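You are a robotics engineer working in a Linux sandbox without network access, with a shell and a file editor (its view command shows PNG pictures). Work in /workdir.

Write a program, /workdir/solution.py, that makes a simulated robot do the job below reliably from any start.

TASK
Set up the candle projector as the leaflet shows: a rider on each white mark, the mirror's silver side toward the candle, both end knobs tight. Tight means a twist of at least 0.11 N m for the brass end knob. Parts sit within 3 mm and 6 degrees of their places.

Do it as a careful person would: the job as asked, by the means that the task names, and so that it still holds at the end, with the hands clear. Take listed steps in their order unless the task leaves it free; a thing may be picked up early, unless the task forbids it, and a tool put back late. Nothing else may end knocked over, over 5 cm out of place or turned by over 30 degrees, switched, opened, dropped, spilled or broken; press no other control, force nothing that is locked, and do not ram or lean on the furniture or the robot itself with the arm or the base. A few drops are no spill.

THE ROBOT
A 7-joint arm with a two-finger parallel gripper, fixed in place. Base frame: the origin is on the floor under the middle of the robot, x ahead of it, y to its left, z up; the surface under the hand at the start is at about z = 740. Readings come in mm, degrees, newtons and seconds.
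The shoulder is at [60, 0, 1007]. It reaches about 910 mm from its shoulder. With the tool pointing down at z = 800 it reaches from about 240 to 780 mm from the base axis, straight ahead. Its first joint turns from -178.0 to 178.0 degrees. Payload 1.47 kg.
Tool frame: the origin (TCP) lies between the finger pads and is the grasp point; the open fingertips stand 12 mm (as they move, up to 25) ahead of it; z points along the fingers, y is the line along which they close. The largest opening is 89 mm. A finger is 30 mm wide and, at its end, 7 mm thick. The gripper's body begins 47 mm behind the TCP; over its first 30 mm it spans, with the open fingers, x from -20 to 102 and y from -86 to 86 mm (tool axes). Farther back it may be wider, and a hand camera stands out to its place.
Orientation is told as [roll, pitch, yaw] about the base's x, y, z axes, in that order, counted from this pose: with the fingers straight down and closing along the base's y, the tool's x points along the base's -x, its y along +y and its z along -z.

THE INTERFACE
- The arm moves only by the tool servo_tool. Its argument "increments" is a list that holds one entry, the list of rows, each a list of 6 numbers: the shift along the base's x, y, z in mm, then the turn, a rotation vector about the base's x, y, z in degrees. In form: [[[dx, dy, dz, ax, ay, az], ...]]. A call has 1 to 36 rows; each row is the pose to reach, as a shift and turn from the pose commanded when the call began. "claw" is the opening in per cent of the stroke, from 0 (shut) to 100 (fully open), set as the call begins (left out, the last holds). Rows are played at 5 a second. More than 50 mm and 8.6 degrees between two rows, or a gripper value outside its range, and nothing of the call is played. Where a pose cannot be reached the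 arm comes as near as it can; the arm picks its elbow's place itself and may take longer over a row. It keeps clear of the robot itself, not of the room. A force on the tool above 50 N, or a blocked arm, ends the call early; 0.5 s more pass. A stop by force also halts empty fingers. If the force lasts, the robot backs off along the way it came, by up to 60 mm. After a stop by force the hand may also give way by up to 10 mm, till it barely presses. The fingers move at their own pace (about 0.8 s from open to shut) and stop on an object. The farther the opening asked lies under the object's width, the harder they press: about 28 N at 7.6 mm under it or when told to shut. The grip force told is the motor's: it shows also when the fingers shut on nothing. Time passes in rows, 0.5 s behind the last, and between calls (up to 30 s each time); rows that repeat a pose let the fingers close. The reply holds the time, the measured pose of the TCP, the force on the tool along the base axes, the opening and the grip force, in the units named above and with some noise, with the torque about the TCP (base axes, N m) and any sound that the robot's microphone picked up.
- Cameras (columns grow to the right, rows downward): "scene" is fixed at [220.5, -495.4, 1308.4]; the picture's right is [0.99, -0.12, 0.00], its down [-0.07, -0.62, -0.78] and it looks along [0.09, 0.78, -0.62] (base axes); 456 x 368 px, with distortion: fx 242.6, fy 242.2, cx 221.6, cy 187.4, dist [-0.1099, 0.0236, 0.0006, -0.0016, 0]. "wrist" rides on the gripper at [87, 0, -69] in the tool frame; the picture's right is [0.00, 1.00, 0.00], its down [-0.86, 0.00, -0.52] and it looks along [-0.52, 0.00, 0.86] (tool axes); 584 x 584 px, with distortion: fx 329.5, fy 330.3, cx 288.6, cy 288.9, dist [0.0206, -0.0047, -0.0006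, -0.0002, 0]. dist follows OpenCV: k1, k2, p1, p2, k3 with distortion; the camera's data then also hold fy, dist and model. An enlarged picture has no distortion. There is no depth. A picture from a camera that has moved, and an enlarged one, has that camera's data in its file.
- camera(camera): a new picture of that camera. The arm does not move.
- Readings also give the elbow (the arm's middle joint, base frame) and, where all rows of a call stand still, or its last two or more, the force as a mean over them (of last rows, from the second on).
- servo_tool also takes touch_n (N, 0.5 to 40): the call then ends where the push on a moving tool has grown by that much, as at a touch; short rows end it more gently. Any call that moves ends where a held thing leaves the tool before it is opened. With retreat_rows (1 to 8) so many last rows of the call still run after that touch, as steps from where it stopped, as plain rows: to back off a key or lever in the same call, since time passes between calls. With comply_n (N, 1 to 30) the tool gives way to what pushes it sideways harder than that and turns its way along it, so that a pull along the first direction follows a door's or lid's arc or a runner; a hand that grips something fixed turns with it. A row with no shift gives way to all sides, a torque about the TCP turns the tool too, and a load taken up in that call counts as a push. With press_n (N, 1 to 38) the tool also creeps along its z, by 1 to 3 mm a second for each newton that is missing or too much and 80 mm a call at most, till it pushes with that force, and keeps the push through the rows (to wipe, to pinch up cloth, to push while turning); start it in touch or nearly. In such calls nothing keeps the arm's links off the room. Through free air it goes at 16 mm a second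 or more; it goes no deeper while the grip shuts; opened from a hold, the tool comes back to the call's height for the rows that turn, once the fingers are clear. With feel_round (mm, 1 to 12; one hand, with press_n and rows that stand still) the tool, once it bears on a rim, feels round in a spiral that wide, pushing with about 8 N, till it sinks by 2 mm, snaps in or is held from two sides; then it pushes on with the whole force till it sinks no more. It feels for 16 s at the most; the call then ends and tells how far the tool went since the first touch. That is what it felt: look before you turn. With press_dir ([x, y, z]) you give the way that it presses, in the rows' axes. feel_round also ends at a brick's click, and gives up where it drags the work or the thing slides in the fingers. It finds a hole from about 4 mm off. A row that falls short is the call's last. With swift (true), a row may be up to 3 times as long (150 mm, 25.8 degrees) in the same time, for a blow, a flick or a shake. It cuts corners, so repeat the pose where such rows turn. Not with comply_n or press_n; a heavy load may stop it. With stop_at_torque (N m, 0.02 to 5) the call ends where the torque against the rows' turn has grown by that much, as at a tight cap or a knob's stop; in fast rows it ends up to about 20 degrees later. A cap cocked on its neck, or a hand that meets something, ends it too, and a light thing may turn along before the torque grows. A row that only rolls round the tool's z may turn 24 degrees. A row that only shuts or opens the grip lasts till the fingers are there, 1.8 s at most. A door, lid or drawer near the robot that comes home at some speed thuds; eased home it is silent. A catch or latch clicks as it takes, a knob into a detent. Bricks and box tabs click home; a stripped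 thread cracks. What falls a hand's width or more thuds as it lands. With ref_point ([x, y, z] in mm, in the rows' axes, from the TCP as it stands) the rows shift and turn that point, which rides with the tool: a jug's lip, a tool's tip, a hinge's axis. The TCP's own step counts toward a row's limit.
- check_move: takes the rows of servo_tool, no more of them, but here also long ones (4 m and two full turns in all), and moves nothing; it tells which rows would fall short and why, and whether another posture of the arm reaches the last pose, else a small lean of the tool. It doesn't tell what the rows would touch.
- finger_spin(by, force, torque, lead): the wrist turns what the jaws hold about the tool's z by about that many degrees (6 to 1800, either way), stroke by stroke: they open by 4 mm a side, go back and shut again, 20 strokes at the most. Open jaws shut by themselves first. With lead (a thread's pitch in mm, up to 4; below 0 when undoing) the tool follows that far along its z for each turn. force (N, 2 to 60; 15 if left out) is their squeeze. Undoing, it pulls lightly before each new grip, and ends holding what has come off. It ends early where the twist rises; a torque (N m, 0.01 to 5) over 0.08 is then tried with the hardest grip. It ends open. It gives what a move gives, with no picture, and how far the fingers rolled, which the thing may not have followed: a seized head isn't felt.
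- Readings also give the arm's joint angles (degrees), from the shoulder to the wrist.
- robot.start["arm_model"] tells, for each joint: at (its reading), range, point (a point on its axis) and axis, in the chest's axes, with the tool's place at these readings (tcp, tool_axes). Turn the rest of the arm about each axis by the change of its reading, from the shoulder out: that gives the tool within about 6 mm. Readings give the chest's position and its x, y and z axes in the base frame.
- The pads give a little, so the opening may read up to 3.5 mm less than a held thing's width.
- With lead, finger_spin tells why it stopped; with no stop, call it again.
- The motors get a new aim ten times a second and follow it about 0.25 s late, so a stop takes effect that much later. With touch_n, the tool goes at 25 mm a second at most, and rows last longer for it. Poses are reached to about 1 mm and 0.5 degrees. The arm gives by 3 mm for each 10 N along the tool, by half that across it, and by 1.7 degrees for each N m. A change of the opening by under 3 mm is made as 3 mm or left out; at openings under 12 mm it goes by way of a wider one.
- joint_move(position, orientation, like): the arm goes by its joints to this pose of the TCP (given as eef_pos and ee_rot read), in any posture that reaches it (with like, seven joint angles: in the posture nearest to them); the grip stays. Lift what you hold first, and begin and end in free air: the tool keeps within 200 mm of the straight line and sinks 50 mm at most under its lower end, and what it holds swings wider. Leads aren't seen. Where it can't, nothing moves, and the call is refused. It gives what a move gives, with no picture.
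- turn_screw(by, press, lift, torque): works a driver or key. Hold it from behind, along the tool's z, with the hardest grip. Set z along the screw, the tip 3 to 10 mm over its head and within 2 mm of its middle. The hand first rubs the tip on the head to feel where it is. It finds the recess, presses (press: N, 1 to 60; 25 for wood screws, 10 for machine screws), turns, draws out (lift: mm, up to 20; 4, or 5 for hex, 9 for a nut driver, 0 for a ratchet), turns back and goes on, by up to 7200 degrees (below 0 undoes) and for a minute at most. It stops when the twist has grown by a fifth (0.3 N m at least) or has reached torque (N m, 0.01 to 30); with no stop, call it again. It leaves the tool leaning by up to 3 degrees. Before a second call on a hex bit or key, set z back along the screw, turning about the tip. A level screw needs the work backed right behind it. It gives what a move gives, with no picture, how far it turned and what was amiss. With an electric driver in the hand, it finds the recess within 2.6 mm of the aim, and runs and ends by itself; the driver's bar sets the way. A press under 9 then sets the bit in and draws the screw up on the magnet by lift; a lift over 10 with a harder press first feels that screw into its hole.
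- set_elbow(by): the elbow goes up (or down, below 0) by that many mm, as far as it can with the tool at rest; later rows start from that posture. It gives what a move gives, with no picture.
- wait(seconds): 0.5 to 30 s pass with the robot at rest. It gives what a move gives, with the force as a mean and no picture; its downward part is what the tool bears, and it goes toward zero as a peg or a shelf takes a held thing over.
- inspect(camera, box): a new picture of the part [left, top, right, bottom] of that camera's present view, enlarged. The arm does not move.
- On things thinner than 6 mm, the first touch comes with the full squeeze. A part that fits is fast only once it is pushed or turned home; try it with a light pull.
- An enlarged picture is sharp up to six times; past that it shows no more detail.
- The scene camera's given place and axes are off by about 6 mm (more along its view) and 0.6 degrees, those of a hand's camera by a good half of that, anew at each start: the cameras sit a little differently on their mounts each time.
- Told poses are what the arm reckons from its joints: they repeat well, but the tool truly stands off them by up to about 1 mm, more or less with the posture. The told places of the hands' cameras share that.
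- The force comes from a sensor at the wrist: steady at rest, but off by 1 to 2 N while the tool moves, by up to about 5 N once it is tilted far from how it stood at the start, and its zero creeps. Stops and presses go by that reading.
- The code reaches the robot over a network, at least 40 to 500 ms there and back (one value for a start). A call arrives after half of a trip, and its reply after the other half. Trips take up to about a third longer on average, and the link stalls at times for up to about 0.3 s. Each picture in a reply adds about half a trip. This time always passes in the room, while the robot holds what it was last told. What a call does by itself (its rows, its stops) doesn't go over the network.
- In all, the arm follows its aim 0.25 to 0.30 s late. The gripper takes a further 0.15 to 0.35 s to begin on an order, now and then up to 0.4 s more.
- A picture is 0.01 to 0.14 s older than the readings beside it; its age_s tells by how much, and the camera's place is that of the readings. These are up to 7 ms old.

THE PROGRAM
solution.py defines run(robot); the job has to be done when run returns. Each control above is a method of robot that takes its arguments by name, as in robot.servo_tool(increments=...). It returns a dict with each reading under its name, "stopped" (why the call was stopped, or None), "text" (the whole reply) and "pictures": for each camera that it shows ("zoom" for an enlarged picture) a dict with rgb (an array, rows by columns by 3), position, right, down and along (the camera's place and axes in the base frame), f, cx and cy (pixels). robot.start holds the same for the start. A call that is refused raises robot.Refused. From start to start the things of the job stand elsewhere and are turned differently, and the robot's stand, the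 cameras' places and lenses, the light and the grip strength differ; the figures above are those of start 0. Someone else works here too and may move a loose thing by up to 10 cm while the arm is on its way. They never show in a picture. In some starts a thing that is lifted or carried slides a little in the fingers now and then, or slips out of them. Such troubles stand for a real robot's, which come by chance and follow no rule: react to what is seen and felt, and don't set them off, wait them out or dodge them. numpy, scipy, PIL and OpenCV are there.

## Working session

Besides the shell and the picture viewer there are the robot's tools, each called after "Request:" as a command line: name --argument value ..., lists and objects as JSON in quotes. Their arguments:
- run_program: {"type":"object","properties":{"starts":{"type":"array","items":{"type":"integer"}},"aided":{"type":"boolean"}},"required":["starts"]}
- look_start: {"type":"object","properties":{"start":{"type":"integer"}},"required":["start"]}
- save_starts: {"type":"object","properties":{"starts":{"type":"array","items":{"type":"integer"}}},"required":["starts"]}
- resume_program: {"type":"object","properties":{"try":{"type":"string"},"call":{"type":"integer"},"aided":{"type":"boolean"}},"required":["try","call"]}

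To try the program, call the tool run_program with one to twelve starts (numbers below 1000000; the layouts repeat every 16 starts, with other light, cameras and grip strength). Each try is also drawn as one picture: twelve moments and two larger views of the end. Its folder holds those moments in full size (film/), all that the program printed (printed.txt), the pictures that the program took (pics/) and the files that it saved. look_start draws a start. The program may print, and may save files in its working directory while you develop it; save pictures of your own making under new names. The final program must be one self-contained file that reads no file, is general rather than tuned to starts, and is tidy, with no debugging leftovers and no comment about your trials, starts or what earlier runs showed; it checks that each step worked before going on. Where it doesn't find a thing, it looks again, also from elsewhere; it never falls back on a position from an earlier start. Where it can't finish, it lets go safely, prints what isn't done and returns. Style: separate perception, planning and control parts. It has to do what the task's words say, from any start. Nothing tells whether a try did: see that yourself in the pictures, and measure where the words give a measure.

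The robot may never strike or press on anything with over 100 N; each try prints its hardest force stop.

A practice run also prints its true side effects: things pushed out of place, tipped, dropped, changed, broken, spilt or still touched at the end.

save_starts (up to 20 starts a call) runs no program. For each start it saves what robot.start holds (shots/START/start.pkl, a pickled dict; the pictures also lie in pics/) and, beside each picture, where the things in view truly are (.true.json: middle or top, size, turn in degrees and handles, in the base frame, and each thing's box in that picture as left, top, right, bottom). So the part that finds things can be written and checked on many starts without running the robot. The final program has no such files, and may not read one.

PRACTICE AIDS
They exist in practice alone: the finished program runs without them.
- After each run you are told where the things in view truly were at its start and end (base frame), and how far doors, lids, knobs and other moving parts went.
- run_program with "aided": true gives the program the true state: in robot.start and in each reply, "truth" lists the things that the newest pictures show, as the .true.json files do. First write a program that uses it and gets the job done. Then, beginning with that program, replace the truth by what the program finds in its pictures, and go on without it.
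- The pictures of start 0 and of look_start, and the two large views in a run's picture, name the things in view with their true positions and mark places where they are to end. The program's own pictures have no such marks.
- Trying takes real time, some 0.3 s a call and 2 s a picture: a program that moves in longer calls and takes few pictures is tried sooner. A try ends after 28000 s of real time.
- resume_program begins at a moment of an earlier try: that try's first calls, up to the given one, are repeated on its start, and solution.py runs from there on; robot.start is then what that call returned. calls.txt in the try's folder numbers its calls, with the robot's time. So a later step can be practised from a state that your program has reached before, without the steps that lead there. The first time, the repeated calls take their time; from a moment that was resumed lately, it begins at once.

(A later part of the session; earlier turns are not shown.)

```bash
cd /workdir && cat src/b_models.py
```

```text
# ======================================================================================
# Models of the kit and of the hand
# ======================================================================================
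# A part's frame has its origin under its foot, z up, and x along the rail once it is fitted.

class Shape:
    """A rigid thing made of boxes and upright cylinders, with points sampled on its edges and faces."""

    def __init__(self, spacing=2.5):
        self.spacing = spacing
        self.boxes, self.cylinders, self.edge_rows, self.face_rows = Boxes(), [], [], []

    def add_edge(self, points, tangents, normal_a, normal_b, rounding=0.0, shade=0.0):
        """shade is +1 or -1 for a marking that is brighter or darker on the left of its tangent."""
        columns = [np.broadcast_to(c, np.shape(points)) for c in (points, tangents, normal_a, normal_b)]
        self.edge_rows.append(np.hstack(columns + [np.tile([rounding, shade], (len(points), 1))]))

    def add_segment(self, a, b, *look):
        n = max(int(norm(b - a) / self.spacing), 2)
        self.add_edge(a + np.outer((np.arange(n) + 1) / (n + 1), b - a), unit(b - a), *look)

    def add_face(self, points, normals, painted=True):
        self.face_rows.append(np.hstack([points, np.broadcast_to(normals, points.shape),
                                         np.full((len(points), 1), painted)]))

    def box(self, half_x, half_y, bottom, top, rounding=0.5, x=0.0, y=0.0):
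        middle, half = np.array([x, y, (bottom + top) / 2]), np.array([half_x, half_y, (top - bottom) / 2])
        self.boxes += Boxes(pose([middle]), half[None])
        for k in range(3):
            u, v, w = np.roll(np.eye(3), -k, axis=0)
            for a, b in product((-1, 1), repeat=2):
                centre = middle + (a * v + b * w) * half
                self.add_segment(centre - u * half, centre + u * half, a * v, b * w, rounding)
            spread = grid(*[np.linspace(-1, 1, int(d @ half / self.spacing) + 4)[1:-1] for d in (v, w)])
            for a in (-1, 1):
                self.add_face(middle + (a * u + spread @ [v, w]) * half, a * u)
        return self

    def circle(self, radius):
        n = max(int(2 * np.pi * radius / self.spacing * 1.5), 12)
        return rot(np.outer(np.arange(n) * 360 / n, Z)) @ X

    def cylinder(self, radius, bottom, top, rounding=0.2, x=0.0):
        self.cylinders.append((x * X, radius, bottom, top))
        out = self.circle(radius)
        for height, up in ((bottom, -Z), (top, Z)):
            self.add_edge(x * X + radius * out + height * Z, np.cross(Z, out), up, out, rounding)
            self.add_face(x * X + max(radius - 1.5, 0) * out[::2] + height * Z, up)
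        for height in np.arange(bottom + 2, top - 1, 2 * self.spacing):
            self.add_face(x * X + radius * out[::2] + height * Z, out[::2])
        return self

    def rectangle(self, half_x, half_y, height, shade, x=0.0, y=0.0):
        corners = np.array([(x + a * half_x, y + b * half_y, height) for a, b in ((-1, -1), (1, -1), (1, 1), (-1, 1))])
        for a, b in zip(corners, np.roll(corners, -1, axis=0)):
            self.add_segment(a, b, Z, Z, 0.0, shade)
        return self

    def ring(self, radius, centre, normal):
        """The rim of a round hole or window."""
        out = self.circle(radius) @ (np.eye(3) if normal[2] else np.array([Y, Z, X]))
        self.add_edge(centre + radius * out, np.cross(normal, out), normal, normal)
        self.face_rows = [rows[(rows[:, 3:6] @ normal < 0.9) | (norm(rows[:, :3] - centre) > radius + 0.4)]
                          for rows in self.face_rows]
        return self

    def window(self, side):
        """The round pane in a frame's side, which does not have the frame's colour."""
        centre = np.array([4 * side, 0, 40.5])
        self.ring(20, centre, side * X).add_face(centre + grid((0,), steps(9, 3), steps(9, 3)), side * X, False)
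        return self

    @cached_property
    def edges(self):
        """Edge samples, less those where two pieces of the shape meet."""
        rows = np.vstack(self.edge_rows)
        return rows[~self.contains(rows[:, :3] + 0.3 * rows[:, 6:9]) & ~self.contains(rows[:, :3] + 0.3 * rows[:, 9:12])
                    | self.contains(rows[:, :3] + 0.3 * (rows[:, 6:9] + rows[:, 9:12]))]

    @cached_property
    def faces(self):
        return np.random.default_rng(0).permutation(np.vstack(self.face_rows))

    @cached_property
    def bulk(self):
        """Boxes that enclose the shape."""
        spans = [((c[0] - r, c[0] + r), (-r, r), (bottom, top)) for c, r, bottom, top in self.cylinders]
        return self.boxes + Boxes.spanning(*spans) if spans else self.boxes

    @cached_property
    def middle(self):
        return (self.edges[:, :3].min(0) + self.edges[:, :3].max(0)) / 2

    @cached_property
    def radius(self):
        return norm(self.edges[:, :3] - self.middle).max()

    def contains(self, points):
        inside = (abs(points - self.boxes.poses[:, None, :3, 3]) < self.boxes.halves[:, None] + 0.01).all(2).any(0)
        for centre, radius, bottom, top in self.cylinders:
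            inside |= (norm((points - centre)[:, :2]) < radius + 0.01) & (points[:, 2] > bottom) & (points[:, 2] < top)
        return inside

    def hides(self, eye, points, grow=-0.45):
        hidden, ray = self.boxes.hide(eye, points, grow), eye - points + 1e-9
        for centre, radius, bottom, top in self.cylinders:
            flat = (points - centre)[:, :2]
            a, b = np.sum(ray[:, :2] ** 2, 1), np.sum(ray[:, :2] * flat, 1)
            root = np.sqrt(np.maximum(b * b - a * (np.sum(flat ** 2, 1) - (radius + grow) ** 2), 0))
            low, high = np.sort((np.array([[bottom - grow], [top + grow]]) - points[:, 2]) / ray[:, 2], axis=0)
            hidden |= np.maximum(np.maximum((-b - root) / a, low), 0) < np.minimum(np.minimum((root - b) / a, high), 1)
        return hidden

    def contour(self, eye, stride=1):
        """Edge points seen from the eye: places, tangents, shades, and outward directions for those on the outline."""
        rows = self.edges[::stride]
        points, tangents, a, b, (rounding, shade) = *np.split(rows[:, :12], 4, axis=1), rows[:, 12:].T
        sight = unit(eye - points)
        facing_a, facing_b = np.sum(a * sight, 1), np.sum(b * sight, 1)
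        across = unit(np.cross(tangents, sight))
        outward = across * (np.sign(np.sum(across * (a + b), 1)) * (np.minimum(facing_a, facing_b) < 0.04))[:, None]
        points = points + rounding[:, None] * (np.where(outward.any(1)[:, None], outward, unit(a + b)) - a - b)
        rows = [np.hstack([points, tangents, outward, shade[:, None]])[np.maximum(facing_a, facing_b) > 0.15]]
        for centre, radius, bottom, top in self.cylinders:
            flat = (eye - centre)[:2]
            if norm(flat) > 1.5 * radius and top - bottom > 4:
                heights = np.linspace(bottom + 1.5, top - 1.5, int(1.5 * (top - bottom) / self.spacing / stride))
                for side in (-1, 1):
                    out = rot(Z * (bearing(flat) + side * np.degrees(np.arccos(radius / norm(flat))))) @ X
                    rows.append(np.hstack([centre + radius * out + np.outer(heights, Z),
                                           np.tile([*Z, *out, 0], (len(heights), 1))]))
        rows = np.vstack(rows)
        rows = rows[~self.hides(eye, rows[:, :3])]
        beyond = rows[:, :3] + 1.2 * rows[:, 6:9]
        rows[self.hides(eye, beyond + 0.5 * (beyond - eye), 0.0), 6:9] = 0
        return rows[:, :3], rows[:, 3:6], rows[:, 9], rows[:, 6:9]

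    def surface(self, eye, stride=1):
        """Face points seen from the eye, their normals, and which of them have the thing's colour."""
        rows = self.faces[::stride]
        rows = rows[np.sum(rows[:, 3:6] * unit(eye - rows[:, :3]), 1) > 0.3]
        rows = rows[~self.hides(eye, rows[:, :3])]
        return rows[:, :3], rows[:, 3:6], rows[:, 6] > 0


RAIL_TOP, STUD_TOP, STUD_X = 34.0, 45.0, 229.0
MARKS_X = (np.arange(6) - 2.5) * 72.0
TRAY_TOP = 24.0


def with_marks(shape):
    for x in MARKS_X:
        shape.rectangle(20.1, 17.6, RAIL_TOP, 1, x=x)
    return shape


def rail_shape():
    """The red foot lies toward -x."""
    shape = with_marks(Shape(5.0).box(245, 20, 14, RAIL_TOP, 1.0))
    for x in (-STUD_X, STUD_X):
        shape.box(16, 55, 0, 14, 1.5, x=x).cylinder(2.9, RAIL_TOP, STUD_TOP, 0.8, x=x)
    return shape


def rider_shape():
    shape = Shape().box(20, 28, 12, 32).rectangle(5.7, 5.7, 32, -1)
    return shape.box(20, 3.75, 0, 12, y=24.25).box(20, 3.75, 0, 12, y=-24.25)


def holder_shape():
    return Shape().box(9, 29, 36, 53).cylinder(8, 16, 36).box(5, 5, 0, 16, 0.3).rectangle(4.4, 25.5, 53, -1)


def cup_shape():
    shape = Shape().cylinder(11.4, 40.5, 52).cylinder(16, 39, 40.5).cylinder(7.9, 16, 39).box(5, 5, 0, 16, 0.3)
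    return shape.ring(9.0, 52 * Z, Z)


def knob_shape():
    return Shape().cylinder(12.85, 5, 18).cylinder(7, 0, 5).ring(3.4, 18 * Z, Z).ring(3.4, 0 * Z, -Z)


def candle_shape():
    return Shape().cylinder(7.9, 0, 36, 1.0)


def mirror_shape():
    """The silver side is the +x side."""
    return Shape().box(4, 25, 0, 68, 0.8).window(1)


def frame_shape():
    return mirror_shape().window(-1)


def screen_shape():
    return Shape().box(3, 34, 18, 76, 0.8).box(4, 25, 0, 18, 0.8)


@dataclass(frozen=True)
class Paint:
    """A range of hue, saturation and brightness, counted against the rail's white marks.
    A finish that mirrors its surroundings shows its own colour only where it faces up."""
    hue: float
    hue_reach: float
    saturation: tuple
    brightness: tuple = (0.15, 9)
    mirrors: bool = False

    def share(self, hsv):
        hue, saturation, brightness = np.moveaxis(hsv, -1, 0)
        inside = np.minimum.reduce([(self.hue_reach - abs(wrapped(hue - self.hue))) / 4,
                                    (saturation - self.saturation[0]) / 0.08, (self.saturation[1] - saturation) / 0.08,
                                    (brightness - self.brightness[0]) / 0.1, (self.brightness[1] - brightness) / 0.1])
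        return np.clip(inside + 0.5, 0, 1).astype(np.float32)


WOOD = Paint(36, 9, (0.2, 0.5))
BRASS = Paint(42, 12, (0.48, 2))
WHITE = Paint(0, 360, (-1, 0.22), (0.45, 9))
ALUMINIUM = Paint(0, 360, (-1, 0.2), (0.45, 9), mirrors=True)

UPRIGHT, UPSIDE_DOWN, ON_FACE, ON_BACK, ON_SIDE = (0, 0, 0), (180, 0, 0), (0, 90, 0), (0, -90, 0), (90, 0, 0)


@dataclass(frozen=True)
class Grip:
    """Two opposite faces to take a part by: their bearing from its y axis, distance, half breadth and heights."""
    turn: float
    width: float
    half_breadth: float
    bottom: float
    top: float
    cost: float = 0.0


@dataclass(frozen=True, eq=False)
class Kind:
    """A kind of part. symmetry is the turn about its z that leaves it the same (0 if it is round),
    sunk how deep it stands in its hole in a tray, and rests the turns in which it can lie still."""
    name: str
    shape: Shape
    paint: Paint
    symmetry: float
    sunk: float
    rests: tuple
    grips: tuple

    def resting(self, rest):
        """The pose in which it rests on the plane z = 0, with its middle above the origin."""
        R = rot(rest)
        x, y, _ = R @ self.shape.middle
        return pose((-x, -y, -(self.shape.edges[:, :3] @ R[2]).min()), R)

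    def yaws(self, rest):
        period = self.symmetry if rest in (UPRIGHT, UPSIDE_DOWN) else 360
        return np.arange(0, max(period, 1), 10.0 if self.shape.radius > 25 else 15.0)

    def variants(self, T):
        """All poses that look the same as T."""
        return T @ turned(np.outer(np.arange(0, 360, self.symmetry or 15), Z))


def plate(name, shape, paint, symmetry=180, grips=(Grip(0, 50, 4, 22, 68), Grip(90, 8, 25, 56, 68, 2.0))):
    rests = (UPRIGHT, ON_FACE, ON_SIDE, UPSIDE_DOWN) + ((ON_BACK,) if symmetry > 180 else ())
    return Kind(name, shape, paint, symmetry, 17, rests, grips)


RIDER = Kind('rider', rider_shape(), ALUMINIUM, 180, 0, (UPRIGHT, UPSIDE_DOWN, ON_FACE, ON_SIDE),
             (Grip(0, 56, 20, 6, 32), Grip(90, 40, 28, 12, 32, 0.5)))
KNOB = Kind('end knob', knob_shape(), BRASS, 0, 0, (UPRIGHT, UPSIDE_DOWN, ON_FACE), (Grip(0, 26, 0, 5, 18),))
HOLDER = Kind('slotted holder', holder_shape(), Paint(0, 360, (-1, 0.6), (-1, 0.34)), 180, 16,
              (UPRIGHT, ON_FACE, UPSIDE_DOWN, (124, 0, 0)), (Grip(0, 58, 9, 36, 53), Grip(90, 18, 29, 36, 53, 0.3)))
CUP = Kind('candle holder', cup_shape(), BRASS, 90, 16, (UPRIGHT, (0, 74, 0), UPSIDE_DOWN, (0, 110, 0)),
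           (Grip(0, 23, 0, 41, 52),))
CANDLE = Kind('candle', candle_shape(), BRASS, 0, 17, (UPRIGHT, ON_FACE), (Grip(0, 16, 0, 14, 36),))
MIRROR = plate('mirror', mirror_shape(), Paint(235, 25, (0.25, 2)), 360)
CONDENSER = plate('green condenser', frame_shape(), Paint(112, 38, (0.28, 2)))
SLIDE = plate('arrow slide', frame_shape(), Paint(51, 8, (0.5, 2)))
OBJECTIVE = plate('red objective', frame_shape(), Paint(3, 16, (0.42, 2)))
SCREEN = plate('white screen', screen_shape(), WHITE, grips=(Grip(0, 68, 3, 22, 76), Grip(90, 6, 34, 45, 76, 1.0)))

KIT = {HOLDER: 5, MIRROR: 1, CONDENSER: 1, OBJECTIVE: 1, SLIDE: 1, CUP: 1, KNOB: 2, CANDLE: 1, RIDER: 6, SCREEN: 1}
LEAFLET = ((HOLDER, MIRROR), (CUP, CANDLE), (HOLDER, CONDENSER), (HOLDER, SLIDE), (HOLDER, OBJECTIVE), (HOLDER, SCREEN))

MARKS = with_marks(Shape(5.0))
RAIL = rail_shape()
TRAYS = [Shape(8.0).box(half_length, 85, 0, TRAY_TOP) for half_length in (210, 200)]

HAND_STROKE = 88.7


def tip_depth(opening):
    """How far the fingertips stand ahead of the tool's origin."""
    return float(np.interp(opening, (26, 40, 55, 70, HAND_STROKE), (25, 24, 21.8, 18.6, 11.6)))


def finger_boxes(opening):
    tip, spans = tip_depth(opening), []
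    for side in (-1, 1):
        for half_x, inner, outer, near, far in ((15, 0, 7, 0, 41), (9.5, 0, 13, 10, 41), (14, 1, 24, 39, 56),
                                                (12, 4, 38, 49, 66), (8, 20, 50, 56, 90)):
            spans.append(((-half_x, half_x), side * (opening / 2 + np.array([inner, outer])), (tip - far, tip - near)))
    return Boxes.spanning(*spans)


PALM = Boxes.spanning(((-26, 26), (-52, 52), (-85, -47)), ((-38, 38), (-52, 52), (-160, -85)))
HAND_BACK = Boxes.spanning(((-57, -30), (-19, 19), (-123, -82)), ((70, 112), (-18, 18), (-102, -60)),
                           ((30, 80), (-10, 10), (-128, -85)), ((-48, 48), (-48, 48), (-295, -160)))


def hand_boxes(opening):
    return finger_boxes(opening) + PALM + HAND_BACK


@dataclass(eq=False)
class Part:
    """A part on the bench or in the hand; its pose is None while its place is not known."""
    kind: Kind
    pose: np.ndarray = None
    fitted: bool = False

    @property
    def middle(self):
        return apply(self.pose, self.kind.shape.middle)


@dataclass(eq=False)
class Seat:
    """A place for a part of some kind: on the rail, or in the part of another seat.
    offset is the part's pose there, and depth how far it sinks in on its way to it."""
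    kind: Kind
    name: str
    offset: np.ndarray
    depth: float
    under: 'Seat' = None
    part: Part = None


@dataclass
class Scene:
    """What is known of the bench, and of the hand's camera."""
    table: float
    mount: np.ndarray
    shoulder: np.ndarray
    white: np.ndarray = None
    rail: np.ndarray = None
    trays: list = field(default_factory=list)
    parts: list = field(default_factory=list)

    @property
    def bench(self):
        """A level frame under the rail's middle, with x pointing away from the robot."""
        across = self.rail[:3, 1]
        return pose(self.rail[:3, 3], rot(Z * bearing(across * np.sign(across @ (self.rail[:3, 3] - self.shoulder)))))

    def part_boxes(self, *without):
        return sum((p.kind.shape.bulk.at(p.pose) for p in self.parts if p.pose is not None and p not in without), Boxes())

    def solids(self, *without):
        fixtures = self.trays + ([] if self.rail is None else [(RAIL, self.rail)])
        return sum((shape.bulk.at(T) for shape, T in fixtures), self.part_boxes(*without))

    def obstacles(self, *without):
        """The solids, the table, and the room behind the rail where the leaflet leans."""
        boxes = self.solids(*without) + Boxes.spanning(((-1500, 1500), (-1500, 1500), (self.table - 50, self.table)))
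        if self.rail is not None:
            boxes += Boxes.spanning(((0, 400), (-400, 400), (0, 330))).at(self.bench @ pose(70 * X, rot(25 * Y)))
        return boxes

    def region(self, centre=None, reach=0.0, cell=4.0):
        """A level grid of points around a centre, or else over the whole bench before the rail."""
        xs, ys = (np.arange(-420, 70, cell), steps(660, cell)) if centre is None else (steps(reach, cell),) * 2
        frame = self.bench if centre is None else pose((*centre[:2], self.table))
        return apply(frame, grid(xs, ys, (0,))).reshape(len(xs), len(ys), 3)

    def on_tray(self, points, margin=0.0):
        inside = np.zeros(len(points), bool)
        for shape, T in self.trays:
            inside |= (abs(apply(inv(T), points)[:, :2]) < shape.boxes.halves[0, :2] + margin).all(1)
        return inside

    def ceiling(self, path, reach=130.0):
        """A height that clears everything near the path, things not seen included."""
        corners = self.solids().corners()
        near = norm(corners[:, None, :2] - np.reshape(path, (-1, 3))[:, :2]).min(1) < reach
        return max(self.table + 85, corners[near, 2].max(initial=0) + 15)

    def goal(self, seat):
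        return (self.rail if seat.under is None else seat.under.part.pose) @ seat.offset
```

```bash
cd /workdir && cat src/c_perception.py
```

```text
# ======================================================================================
# Perception
# ======================================================================================

def camera_pose(picture):
    axes = np.array([picture['right'], picture['down'], picture['along']]).T
    return pose(picture['position'], rot(rot_vector(axes)))


def sample(image, pixels):
    """Reads the image at a table of pixel positions; outside the image it gives 0."""
    return cv2.remap(image, np.ascontiguousarray(pixels, np.float32), None, cv2.INTER_LINEAR)


@dataclass
class Match:
    """Model edge points, and how far along their normals the nearest edges in the pictures lie."""
    points: np.ndarray
    normals: np.ndarray
    gaps: np.ndarray
    strengths: np.ndarray
    errors: np.ndarray

    @staticmethod
    def joined(matches):
        return Match(*[np.concatenate(column) for column in zip(*[vars(m).values() for m in matches])])

    def slopes(self, frame):
        """How the gaps close under a shift and turn of the points in the given frame."""
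        R = frame[:3, :3]
        return np.hstack([self.normals @ R, np.radians(np.cross(self.points - frame[:3, 3], self.normals)) @ R])

    def support(self):
        """The share of the points that lie on an edge."""
        return float(np.sum(self.strengths * (abs(self.gaps) < 1.3 * self.errors)) / max(len(self.gaps), 20))


class View:
    """A picture, the place of its camera, and the hand that may stand in front of it."""

    def __init__(self, picture, place, tool=None, opening=0.0, white=None):
        self.rgb, self.place, self.tool, self.white, self.paints = picture['rgb'], place, tool, white, {}
        self.focus = np.array([picture['f'], picture.get('fy', picture['f'])])
        self.centre = np.array([picture['cx'], picture['cy']])
        self.distortion = np.array(picture.get('dist', np.zeros(5)))
        self.size = np.array(self.rgb.shape[1::-1])
        self.hand = Boxes() if tool is None else (finger_boxes(opening) + PALM).at(tool)

    @property
    def eye(self):
        return self.place[:3, 3]

    @cached_property
    def smooth(self):
        return cv2.GaussianBlur(self.rgb.astype(np.float32), (0, 0), 0.9)

    @cached_property
    def gradients(self):
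        return [cv2.Scharr(self.smooth, cv2.CV_32F, *way) / 32 for way in ((1, 0), (0, 1))]

    @cached_property
    def grain(self):
        """The size of a gradient that is mere noise."""
        return max(float(np.percentile(np.hypot(*[norm(g[::4, ::4]) for g in self.gradients]), 35)), 0.35)

    @cached_property
    def edge_maps(self):
        """For each of eight directions, how near each pixel is to an edge that runs that way."""
        maps = []
        for angle in np.radians(np.arange(8) * 22.5):
            c, s, (gx, gy) = np.float32(np.cos(angle)), np.float32(np.sin(angle)), self.gradients
            clean = norm(c * gy - s * gx) - 1.5 * norm(c * gx + s * gy) - self.grain
            spread = cv2.dilate(np.clip(clean / (4 * self.grain), 0, 1), np.ones((2, 2)))
            maps.append((255 * cv2.GaussianBlur(spread, (0, 0), 1.2)).astype(np.uint8))
        return np.array(maps)

    def painted(self, paint):
        """How far each pixel has the paint's colour."""
        if paint not in self.paints:
            self.paints[paint] = paint.share(cv2.cvtColor(self.smooth / np.float32(self.white), cv2.COLOR_RGB2HSV))
        return self.paints[paint]

    def blobs(self, paint, radius, known):
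        """Bright where an unknown thing of this colour and about this many pixels in radius stands out."""
        unknown = self.clear_of(known) * self.free
        colour = self.painted(paint) * unknown
        outline = cv2.dilate(colour, np.ones((5, 5))) * unknown * self.edge_maps.max(0) / np.float32(255)
        core, edges, around = [cv2.GaussianBlur(image, (0, 0), width * radius)
                               for image, width in ((colour, 0.3), (outline, 0.55), (colour, 1.0))]
        return core * edges * (1 - 0.8 * around)

    def clear_of(self, boxes):
        mask = np.ones(self.rgb.shape[:2], np.uint8)
        for corners in boxes.corners().reshape(-1, 8, 3):
            if ((corners - self.eye) @ self.place[:3, 2]).min() > 5:
                cv2.fillConvexPoly(mask, cv2.convexHull(np.rint(self.project(corners)).astype(np.int32)), 0)
        return cv2.erode(mask, np.ones((7, 7)))

    @cached_property
    def free(self):
        return self.clear_of(self.hand)

    def project(self, points):
        local = (points - self.eye) @ self.place[:3, :3]
        x, y = np.moveaxis(local[..., :2] / np.maximum(local[..., 2:], 1e-3), -1, 0)
        k1, k2, p1, p2, k3 = self.distortion
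        r = np.minimum(x * x + y * y, 2.5)
        gain = 1 + r * (k1 + r * (k2 + r * k3))
        x, y = np.clip(x, -9, 9), np.clip(y, -9, 9)
        bent = np.stack([x * gain + 2 * p1 * x * y + p2 * (r + 2 * x * x),
                         y * gain + 2 * p2 * x * y + p1 * (r + 2 * y * y)], axis=-1)
        return bent * self.focus + self.centre

    def frames(self, points, margin=4.0):
        pixels = self.project(points)
        return ((pixels > margin) & (pixels < self.size - 1 - margin)).all(-1)

    def covers(self, points, margin=4.0):
        """Which of these points, all well beyond the hand, are in the picture."""
        seen = self.frames(points, margin)
        columns, rows = self.project(points[seen]).astype(int).T
        seen[seen] = self.free[rows, columns]
        return seen

    def sees(self, points, blockers=Boxes()):
        seen = self.frames(points)
        seen[seen] = ~(self.hand.hide(self.eye, points[seen], 0.5) | blockers.hide(self.eye, points[seen], -0.5))
        return seen

    def contour(self, shape, T, blockers=Boxes(), stride=1):
        points, tangents, shades, outward = shape.contour(apply(inv(T), self.eye), stride)
        points, R = apply(T, points), T[:3, :3]
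        seen = self.sees(points, blockers)
        return points[seen], tangents[seen] @ R.T, shades[seen], outward[seen] @ R.T

    def match(self, shape, T, reach, blockers=Boxes()):
        """Looks for edges within reach of the shape's contour."""
        points, tangents, shades, _ = self.contour(shape, T, blockers)
        if not len(points):
            return Match(points, points, shades, shades, shades)
        normals = unit(np.cross(self.eye - points, tangents))
        pixels = self.project(points)
        along = unit(self.project(points + 0.1 * tangents) - pixels)
        across = along[:, ::-1] * (1, -1)
        scale = np.sum((self.project(points + 0.1 * normals) - pixels) * across, 1) / 0.1
        span = max(reach * np.median(scale), 2.0)
        offsets = steps(span + 1.5, 0.5)
        spots = pixels[:, None] + offsets[:, None] * across[:, None]
        gx, gy = [sum(sample(g, spots + k * along[:, None]) for k in (-1.5, 0, 1.5)) / 3 for g in self.gradients]
        rise, stray = [gx * d[:, None, :1] + gy * d[:, None, 1:] for d in (across, along)]
        height = norm(rise)
        clean = np.maximum(height - norm(stray) - self.grain, 0) * (rise.sum(2) * shades[:, None] >= 0)
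        peaks = (height[:, 1:-1] >= height[:, :-2]) & (height[:, 1:-1] >= height[:, 2:])
        merit = peaks * np.sqrt(clean[:, 1:-1]) * np.exp(-1.2 * (offsets[1:-1] / span) ** 2)
        n, k = np.arange(len(points)), merit.argmax(1) + 1
        before, top, after = height[n, k - 1], height[n, k], height[n, k + 1]
        offset = offsets[k] + 0.25 * np.clip((before - after) / np.minimum(before - 2 * top + after, -1e-6), -1, 1)
        strengths = np.minimum(clean[n, k] / (2.5 * self.grain), 1) * (merit[n, k - 1] > 0)
        return Match(points, normals, offset / scale, strengths, 0.3 + 0.6 / scale)

    def likeness(self, kind, T, blockers, shifts=np.zeros((1, 2)), stride=1):
        """For each level shift of the pose, how well the edges, the colour inside and the colour outside agree."""
        points, tangents, _, outward = self.contour(kind.shape, T, blockers, stride)
        faces, normals, painted = kind.shape.surface(apply(inv(T), self.eye), stride ** 2)
        faces = apply(T, faces)
        seen = self.sees(faces, blockers) & (normals @ T[2, :3] > (0.6 if kind.paint.mirrors else -1))
        groups = [points, faces[seen & painted], np.vstack([(points + 3 * outward)[outward.any(1)], faces[seen & ~painted]])]
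        if min(map(len, groups)) < 3:
            return None
        here, *moved = self.project(np.vstack(groups) + np.array([0 * X, X, Y])[:, None])
        pixels = np.clip(np.rint(here + np.tensordot(shifts, moved - here, 1)).astype(int), 0, self.size - 1)
        on, inside, outside = np.split(pixels @ (1, self.size[0]), np.cumsum([len(g) for g in groups[:2]]), axis=1)
        ways = np.rint(bearing(self.project(points + tangents) - here[:len(points)]) / 22.5).astype(int) % 8
        colour = self.painted(kind.paint).ravel()
        return np.array([self.edge_maps.reshape(8, -1)[ways, on].mean(1) / 255,
                         colour[inside].mean(1), 1 - colour[outside].mean(1)]).T

    def plan(self, image, xs, ys, height):
        """The image laid out on a level plane, rows along x, and where the plane is in view."""
        points = np.stack(np.broadcast_arrays(xs[:, None], ys, height), axis=-1)
        return sample(image, self.project(points)), self.covers(points)


def robust_step(slopes, match, reach, state, slack):
    """The change of state that closes most gaps, held back by a prior of the given width."""
    step = np.zeros(len(state))
    for _ in range(4):
        misses = (match.gaps - slopes @ step) / np.maximum(match.errors, reach / 2)
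        weights = match.strengths / match.errors ** 2 / (1 + 2 * misses ** 2) ** 2 / 4
        information = slopes.T @ (slopes * weights[:, None]) + np.diag(1 / slack ** 2)
        step = np.linalg.solve(information, slopes.T @ (weights * match.gaps) - state / slack ** 2)
    return step


def narrowing(reach):
    return np.append(np.geomspace(reach, 0.8, 5), 0.8)


def fit(shape, T, views, slack, reach=3.0, blockers=Boxes(), axes=np.eye(3)):
    """Refines a pose on the edges in the views; slack is how far it may shift and turn along the axes."""
    frame, state = pose(apply(T, shape.middle), axes), np.zeros(6)
    for span in narrowing(reach):
        now = frame @ twist(state) @ inv(frame) @ T
        match = Match.joined([view.match(shape, now, span, blockers) for view in views])
        step = robust_step(match.slopes(frame), match, span, state, np.array(slack, float))
        state = state + step
    return frame @ twist(state) @ inv(frame) @ T, match.support()


def calibrate(views, mount, rail, reach):
    """Fits the hand camera's mount and the rail's pose together to the rail's marks in several views."""
    frame, state = pose(apply(rail, MARKS.middle)), np.zeros(12)
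    slack = np.array([6, 6, 6, 1, 1, 1, 20, 20, 2 if len(views) < 3 else 10, 0.2, 0.2, 3])
    for span in narrowing(reach):
        now = frame @ twist(state[6:]) @ inv(frame) @ rail
        matches = [view.match(MARKS, now, span) for view in views]
        slopes = np.vstack([np.hstack([-m.slopes(view.place), m.slopes(frame)]) for view, m in zip(views, matches)])
        match = Match.joined(matches)
        state = state + robust_step(slopes, match, span, state, slack)
        for view in views:
            view.place = view.tool @ mount @ twist(state[:6])
    return mount @ twist(state[:6]), frame @ twist(state[6:]) @ inv(frame) @ rail, match.support()


def spot_rail(view, table, around=np.zeros(3), reach=900.0, cell=4.0):
    """Finds the row of six white marks on a dark beam; the red foot tells which way it lies."""
    xs, ys = around[0] + steps(reach, cell), around[1] + steps(reach, cell)
    colours, seen = view.plan(view.smooth, xs, ys, table + RAIL_TOP)
    light = cv2.blur(np.log(colours.min(2) + 10), (3, 3))
    light = np.where(seen, light, np.nan).astype(np.float32)
    marks = grid(MARKS_X, (-10, 10))
    gaps = grid(np.append(MARKS_X - 36, MARKS_X[-1] + 36), (-10, 10))
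    border = int(230 / cell)
    padded, n = np.pad(light, border, constant_values=np.nan), len(xs)
    best = (0.0, None)
    for yaw in np.arange(0, 180, 1.5):
        R = rot(Z * yaw)
        bright, dark = [np.array([padded[i:i + n, j:j + n] for i, j in
                                  np.rint(spots @ R[:2, :2].T / cell).astype(int) + border]) for spots in (marks, gaps)]
        score = np.nan_to_num(bright.min(0) - dark.max(0) + 0.3 * (bright.mean(0) - dark.mean(0)))
        i, j = np.unravel_index(score.argmax(), score.shape)
        if score[i, j] > best[0]:
            best = (score[i, j], pose((xs[i], ys[j], table), R))
    if best[0] < 0.45:
        return None
    rail, _ = fit(MARKS, best[1], [view], (20, 20, 0.1, 0.1, 0.1, 4), reach=10)
    feet = [apply(rail, grid((x - 8, x, x + 8), (-46, -38, 38, 46), (14,))) for x in (-STUD_X, STUD_X)]
    redness = [np.mean(colour[..., 0] - colour[..., 1]) for colour in
               (sample(view.smooth, view.project(foot)[None]) for foot in feet)]
    if abs(redness[0] - redness[1]) < 10:
        return None
    return rail if redness[0] > redness[1] else rail @ turned(Z * 180)


def white_of(views, rail):
    marks = apply(rail, grid(MARKS_X, (-8, 8), (RAIL_TOP,)))
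    seen = [(view, marks[view.sees(marks)]) for view in views]
    return np.median(np.vstack([sample(v.smooth, v.project(spots)[None])[0] for v, spots in seen if len(spots)]), axis=0)


def spot_trays(views, scene, cell=4.0):
    """Fits the two wooden trays' rectangles to the wood-coloured ground."""
    reach = steps(720, cell)
    middle = apply(scene.bench, -170 * X)
    plans = [view.plan(view.painted(WOOD), middle[0] + reach, middle[1] + reach, scene.table + TRAY_TOP) for view in views]
    wood = np.max([share * seen for share, seen in plans], axis=0)
    centre, options = (len(reach) - 1) / 2, []
    for shape in TRAYS:
        size = np.rint(2 * shape.boxes.halves[0, 1::-1] / cell).astype(int) // 2 * 2 + 1
        peaks = []
        for yaw in np.arange(0, 180, 1.5):
            level = cv2.warpAffine(wood, cv2.getRotationMatrix2D((centre, centre), -yaw, 1), wood.shape)
            inner, outer = [cv2.boxFilter(level, -1, tuple(size + rim), normalize=False) for rim in (0, 6)]
            score = (2.5 * inner - 1.5 * outer) / size.prod()
            for i, j in np.argwhere((score > 0.45) & (score == cv2.dilate(score, np.ones((41, 41))))):
                R = rot(Z * yaw)
                peaks.append((score[i, j], pose([*middle[:2], scene.table] + R @ [reach[i], reach[j], 0], R)))
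        for _, T in apart(peaks, 150)[:2]:
            T, support = fit(shape, T, views, (10, 10, 0.3, 0.1, 0.1, 3), reach=12)
            options.append((support, T, shape))
    return [(shape, T) for _, T, shape in apart(options, 150)[:2]]


def apart(options, distance, point=np.zeros(3)):
    """Options (score, pose, ...) from the best down, less those that lie near a better one."""
    kept = []
    for option in sorted(options, key=lambda o: -o[0]):
        if all(norm(apply(option[1], point) - apply(other[1], point)) > distance for other in kept):
            kept.append(option)
    return kept


class Search:
    """Looks for parts in a set of views, by their colour and their edges."""
    RESTING = (3, 3, 0.7, 0.5, 0.5, 8)
    SURE, LIKELY = 0.6, 0.42

    def __init__(self, scene, views):
        self.scene, self.views = scene, views

    def best_views(self, point, most):
        clear = [view for view in self.views if view.covers(point[None], 22)[0]]
        return sorted(clear, key=lambda view: norm(view.eye - point))[:most]

    def stances(self, kind, rests):
        """The ways to rest at the origin: the rest, the pose, and whether that is on a tray."""
        return [(rest, shifted(kind.resting(rest), (self.scene.table + level) * Z), level > 0) for rest in rests
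                for level in {0.0, TRAY_TOP, TRAY_TOP - kind.sunk * (rest == UPRIGHT)}]

    def seeds(self, kind, rests, region):
        """Places in the region, best first, where the views agree on something of the kind's colour and size."""
        scene, spots = self.scene, region.reshape(-1, 3).copy()
        on_tray, best = scene.on_tray(spots), np.zeros(len(spots))
        known = scene.part_boxes() + RAIL.bulk.at(scene.rail)
        images = [view.blobs(kind.paint, kind.shape.radius, known) for view in self.views]
        heights = {(round(apply(T, kind.shape.middle)[2] / 4) * 4, tray) for _, T, tray in self.stances(kind, rests)}
        for height, tray in heights:
            spots[:, 2] = max(height, scene.table + tray * (TRAY_TOP + 6))
            total, count = np.zeros(len(spots)), np.zeros(len(spots))
            for view, image in zip(self.views, images):
                seen = view.covers(spots, 12)
                total += seen * np.log(sample(image, view.project(spots).reshape(*region.shape[:2], 2)).ravel() + 0.01)
                count += seen
            score = np.exp(total / np.maximum(count, 1)) * count / (count + 0.5) * (on_tray == tray)
            best = np.maximum(best, score)
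        table = best.reshape(region.shape[:2]).astype(np.float32)
        peaks = np.nonzero((best > 0.015) & (table == cv2.dilate(table, np.ones((7, 7)))).ravel())[0]
        return spots[peaks[np.argsort(-best[peaks])]] * (1, 1, 0)

    def guesses(self, kind, rests, seed):
        """The best pose near the seed for each way of resting."""
        scene, found = self.scene, []
        shifts = grid(*[steps(0.3 * kind.shape.radius + 4, 2)] * 2)
        near, stride = scene.solids().near(seed + scene.table * Z, 100), 1 + (kind.shape.radius > 25)
        for rest, start, tray in self.stances(kind, rests):
            middle = apply(start, kind.shape.middle) + seed
            spots = np.column_stack([middle[:2] + shifts, np.full(len(shifts), middle[2] + 5 * tray)])
            allowed = shifts[(scene.on_tray(spots) == tray) & ~near.hold(spots, 1.0)]
            views, best = self.best_views(middle, 3) if len(allowed) else [], (0, None)
            for yaw in kind.yaws(rest) if views else ():
                T = pose(seed, rot(Z * yaw)) @ start
                scores = merit([view.likeness(kind, T, near, allowed, stride) for view in views])
                if scores.max() > best[0]:
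                    best = (scores.max(), shifted(T, (*allowed[scores.argmax()], 0)))
            found.append(best)
        return [T for score, T in found if score > max(0.25, 0.75 * max(score for score, _ in found))]

    def confirm(self, kind, T, slack=RESTING):
        """Refines a guess; gives its score and its pose."""
        middle = apply(T, kind.shape.middle)
        near, views = self.scene.solids().near(middle, 130), self.best_views(middle, 4)
        if not views:
            return 0.0, T
        T, _ = fit(kind.shape, T, views, slack, 3.0, near)
        return merit([view.likeness(kind, T, near) for view in views])[0], T

    def find(self, parts, rests, region, tries=25):
        """Gives poses to as many of these parts, all of one kind, as can be seen in the region."""
        kind, missing, doubtful = parts[0].kind, list(parts), []
        for seed in self.seeds(kind, rests, region):
            taken = any(norm((p.middle - seed)[:2]) < 0.4 * p.kind.shape.radius + 5
                        for p in self.scene.parts if p.pose is not None)
            if taken or RAIL.bulk.at(self.scene.rail).hold([seed + (self.scene.table + 14) * Z], 6)[0]:
                continue
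            score, T = max([self.confirm(kind, T) for T in self.guesses(kind, rests, seed)] + [(0.0, None)],
                           key=lambda option: option[0])
            self.log.append((score, T, seed))
            if score > self.SURE and self.vacant(kind, T):
                missing.pop().pose = T
            else:
                doubtful, tries = doubtful + [(score, T)], tries - 1
            if not missing or not tries:
                break
        for score, T in sorted(doubtful, key=lambda option: -option[0]):
            if missing and score > self.LIKELY and self.vacant(kind, T):
                missing.pop().pose = T

    def vacant(self, kind, T):
        return kind.shape.bulk.gaps(T[None], self.scene.part_boxes())[0] > -7


def merit(likenesses):
    """One score, from 0 to 1, out of what several views tell."""
    known = [marks for marks in likenesses if marks is not None]
    edges, inside, outside = np.mean(known, axis=0).T if known else np.zeros((3, 1))
    return edges * inside * (0.6 + 0.4 * outside)
```

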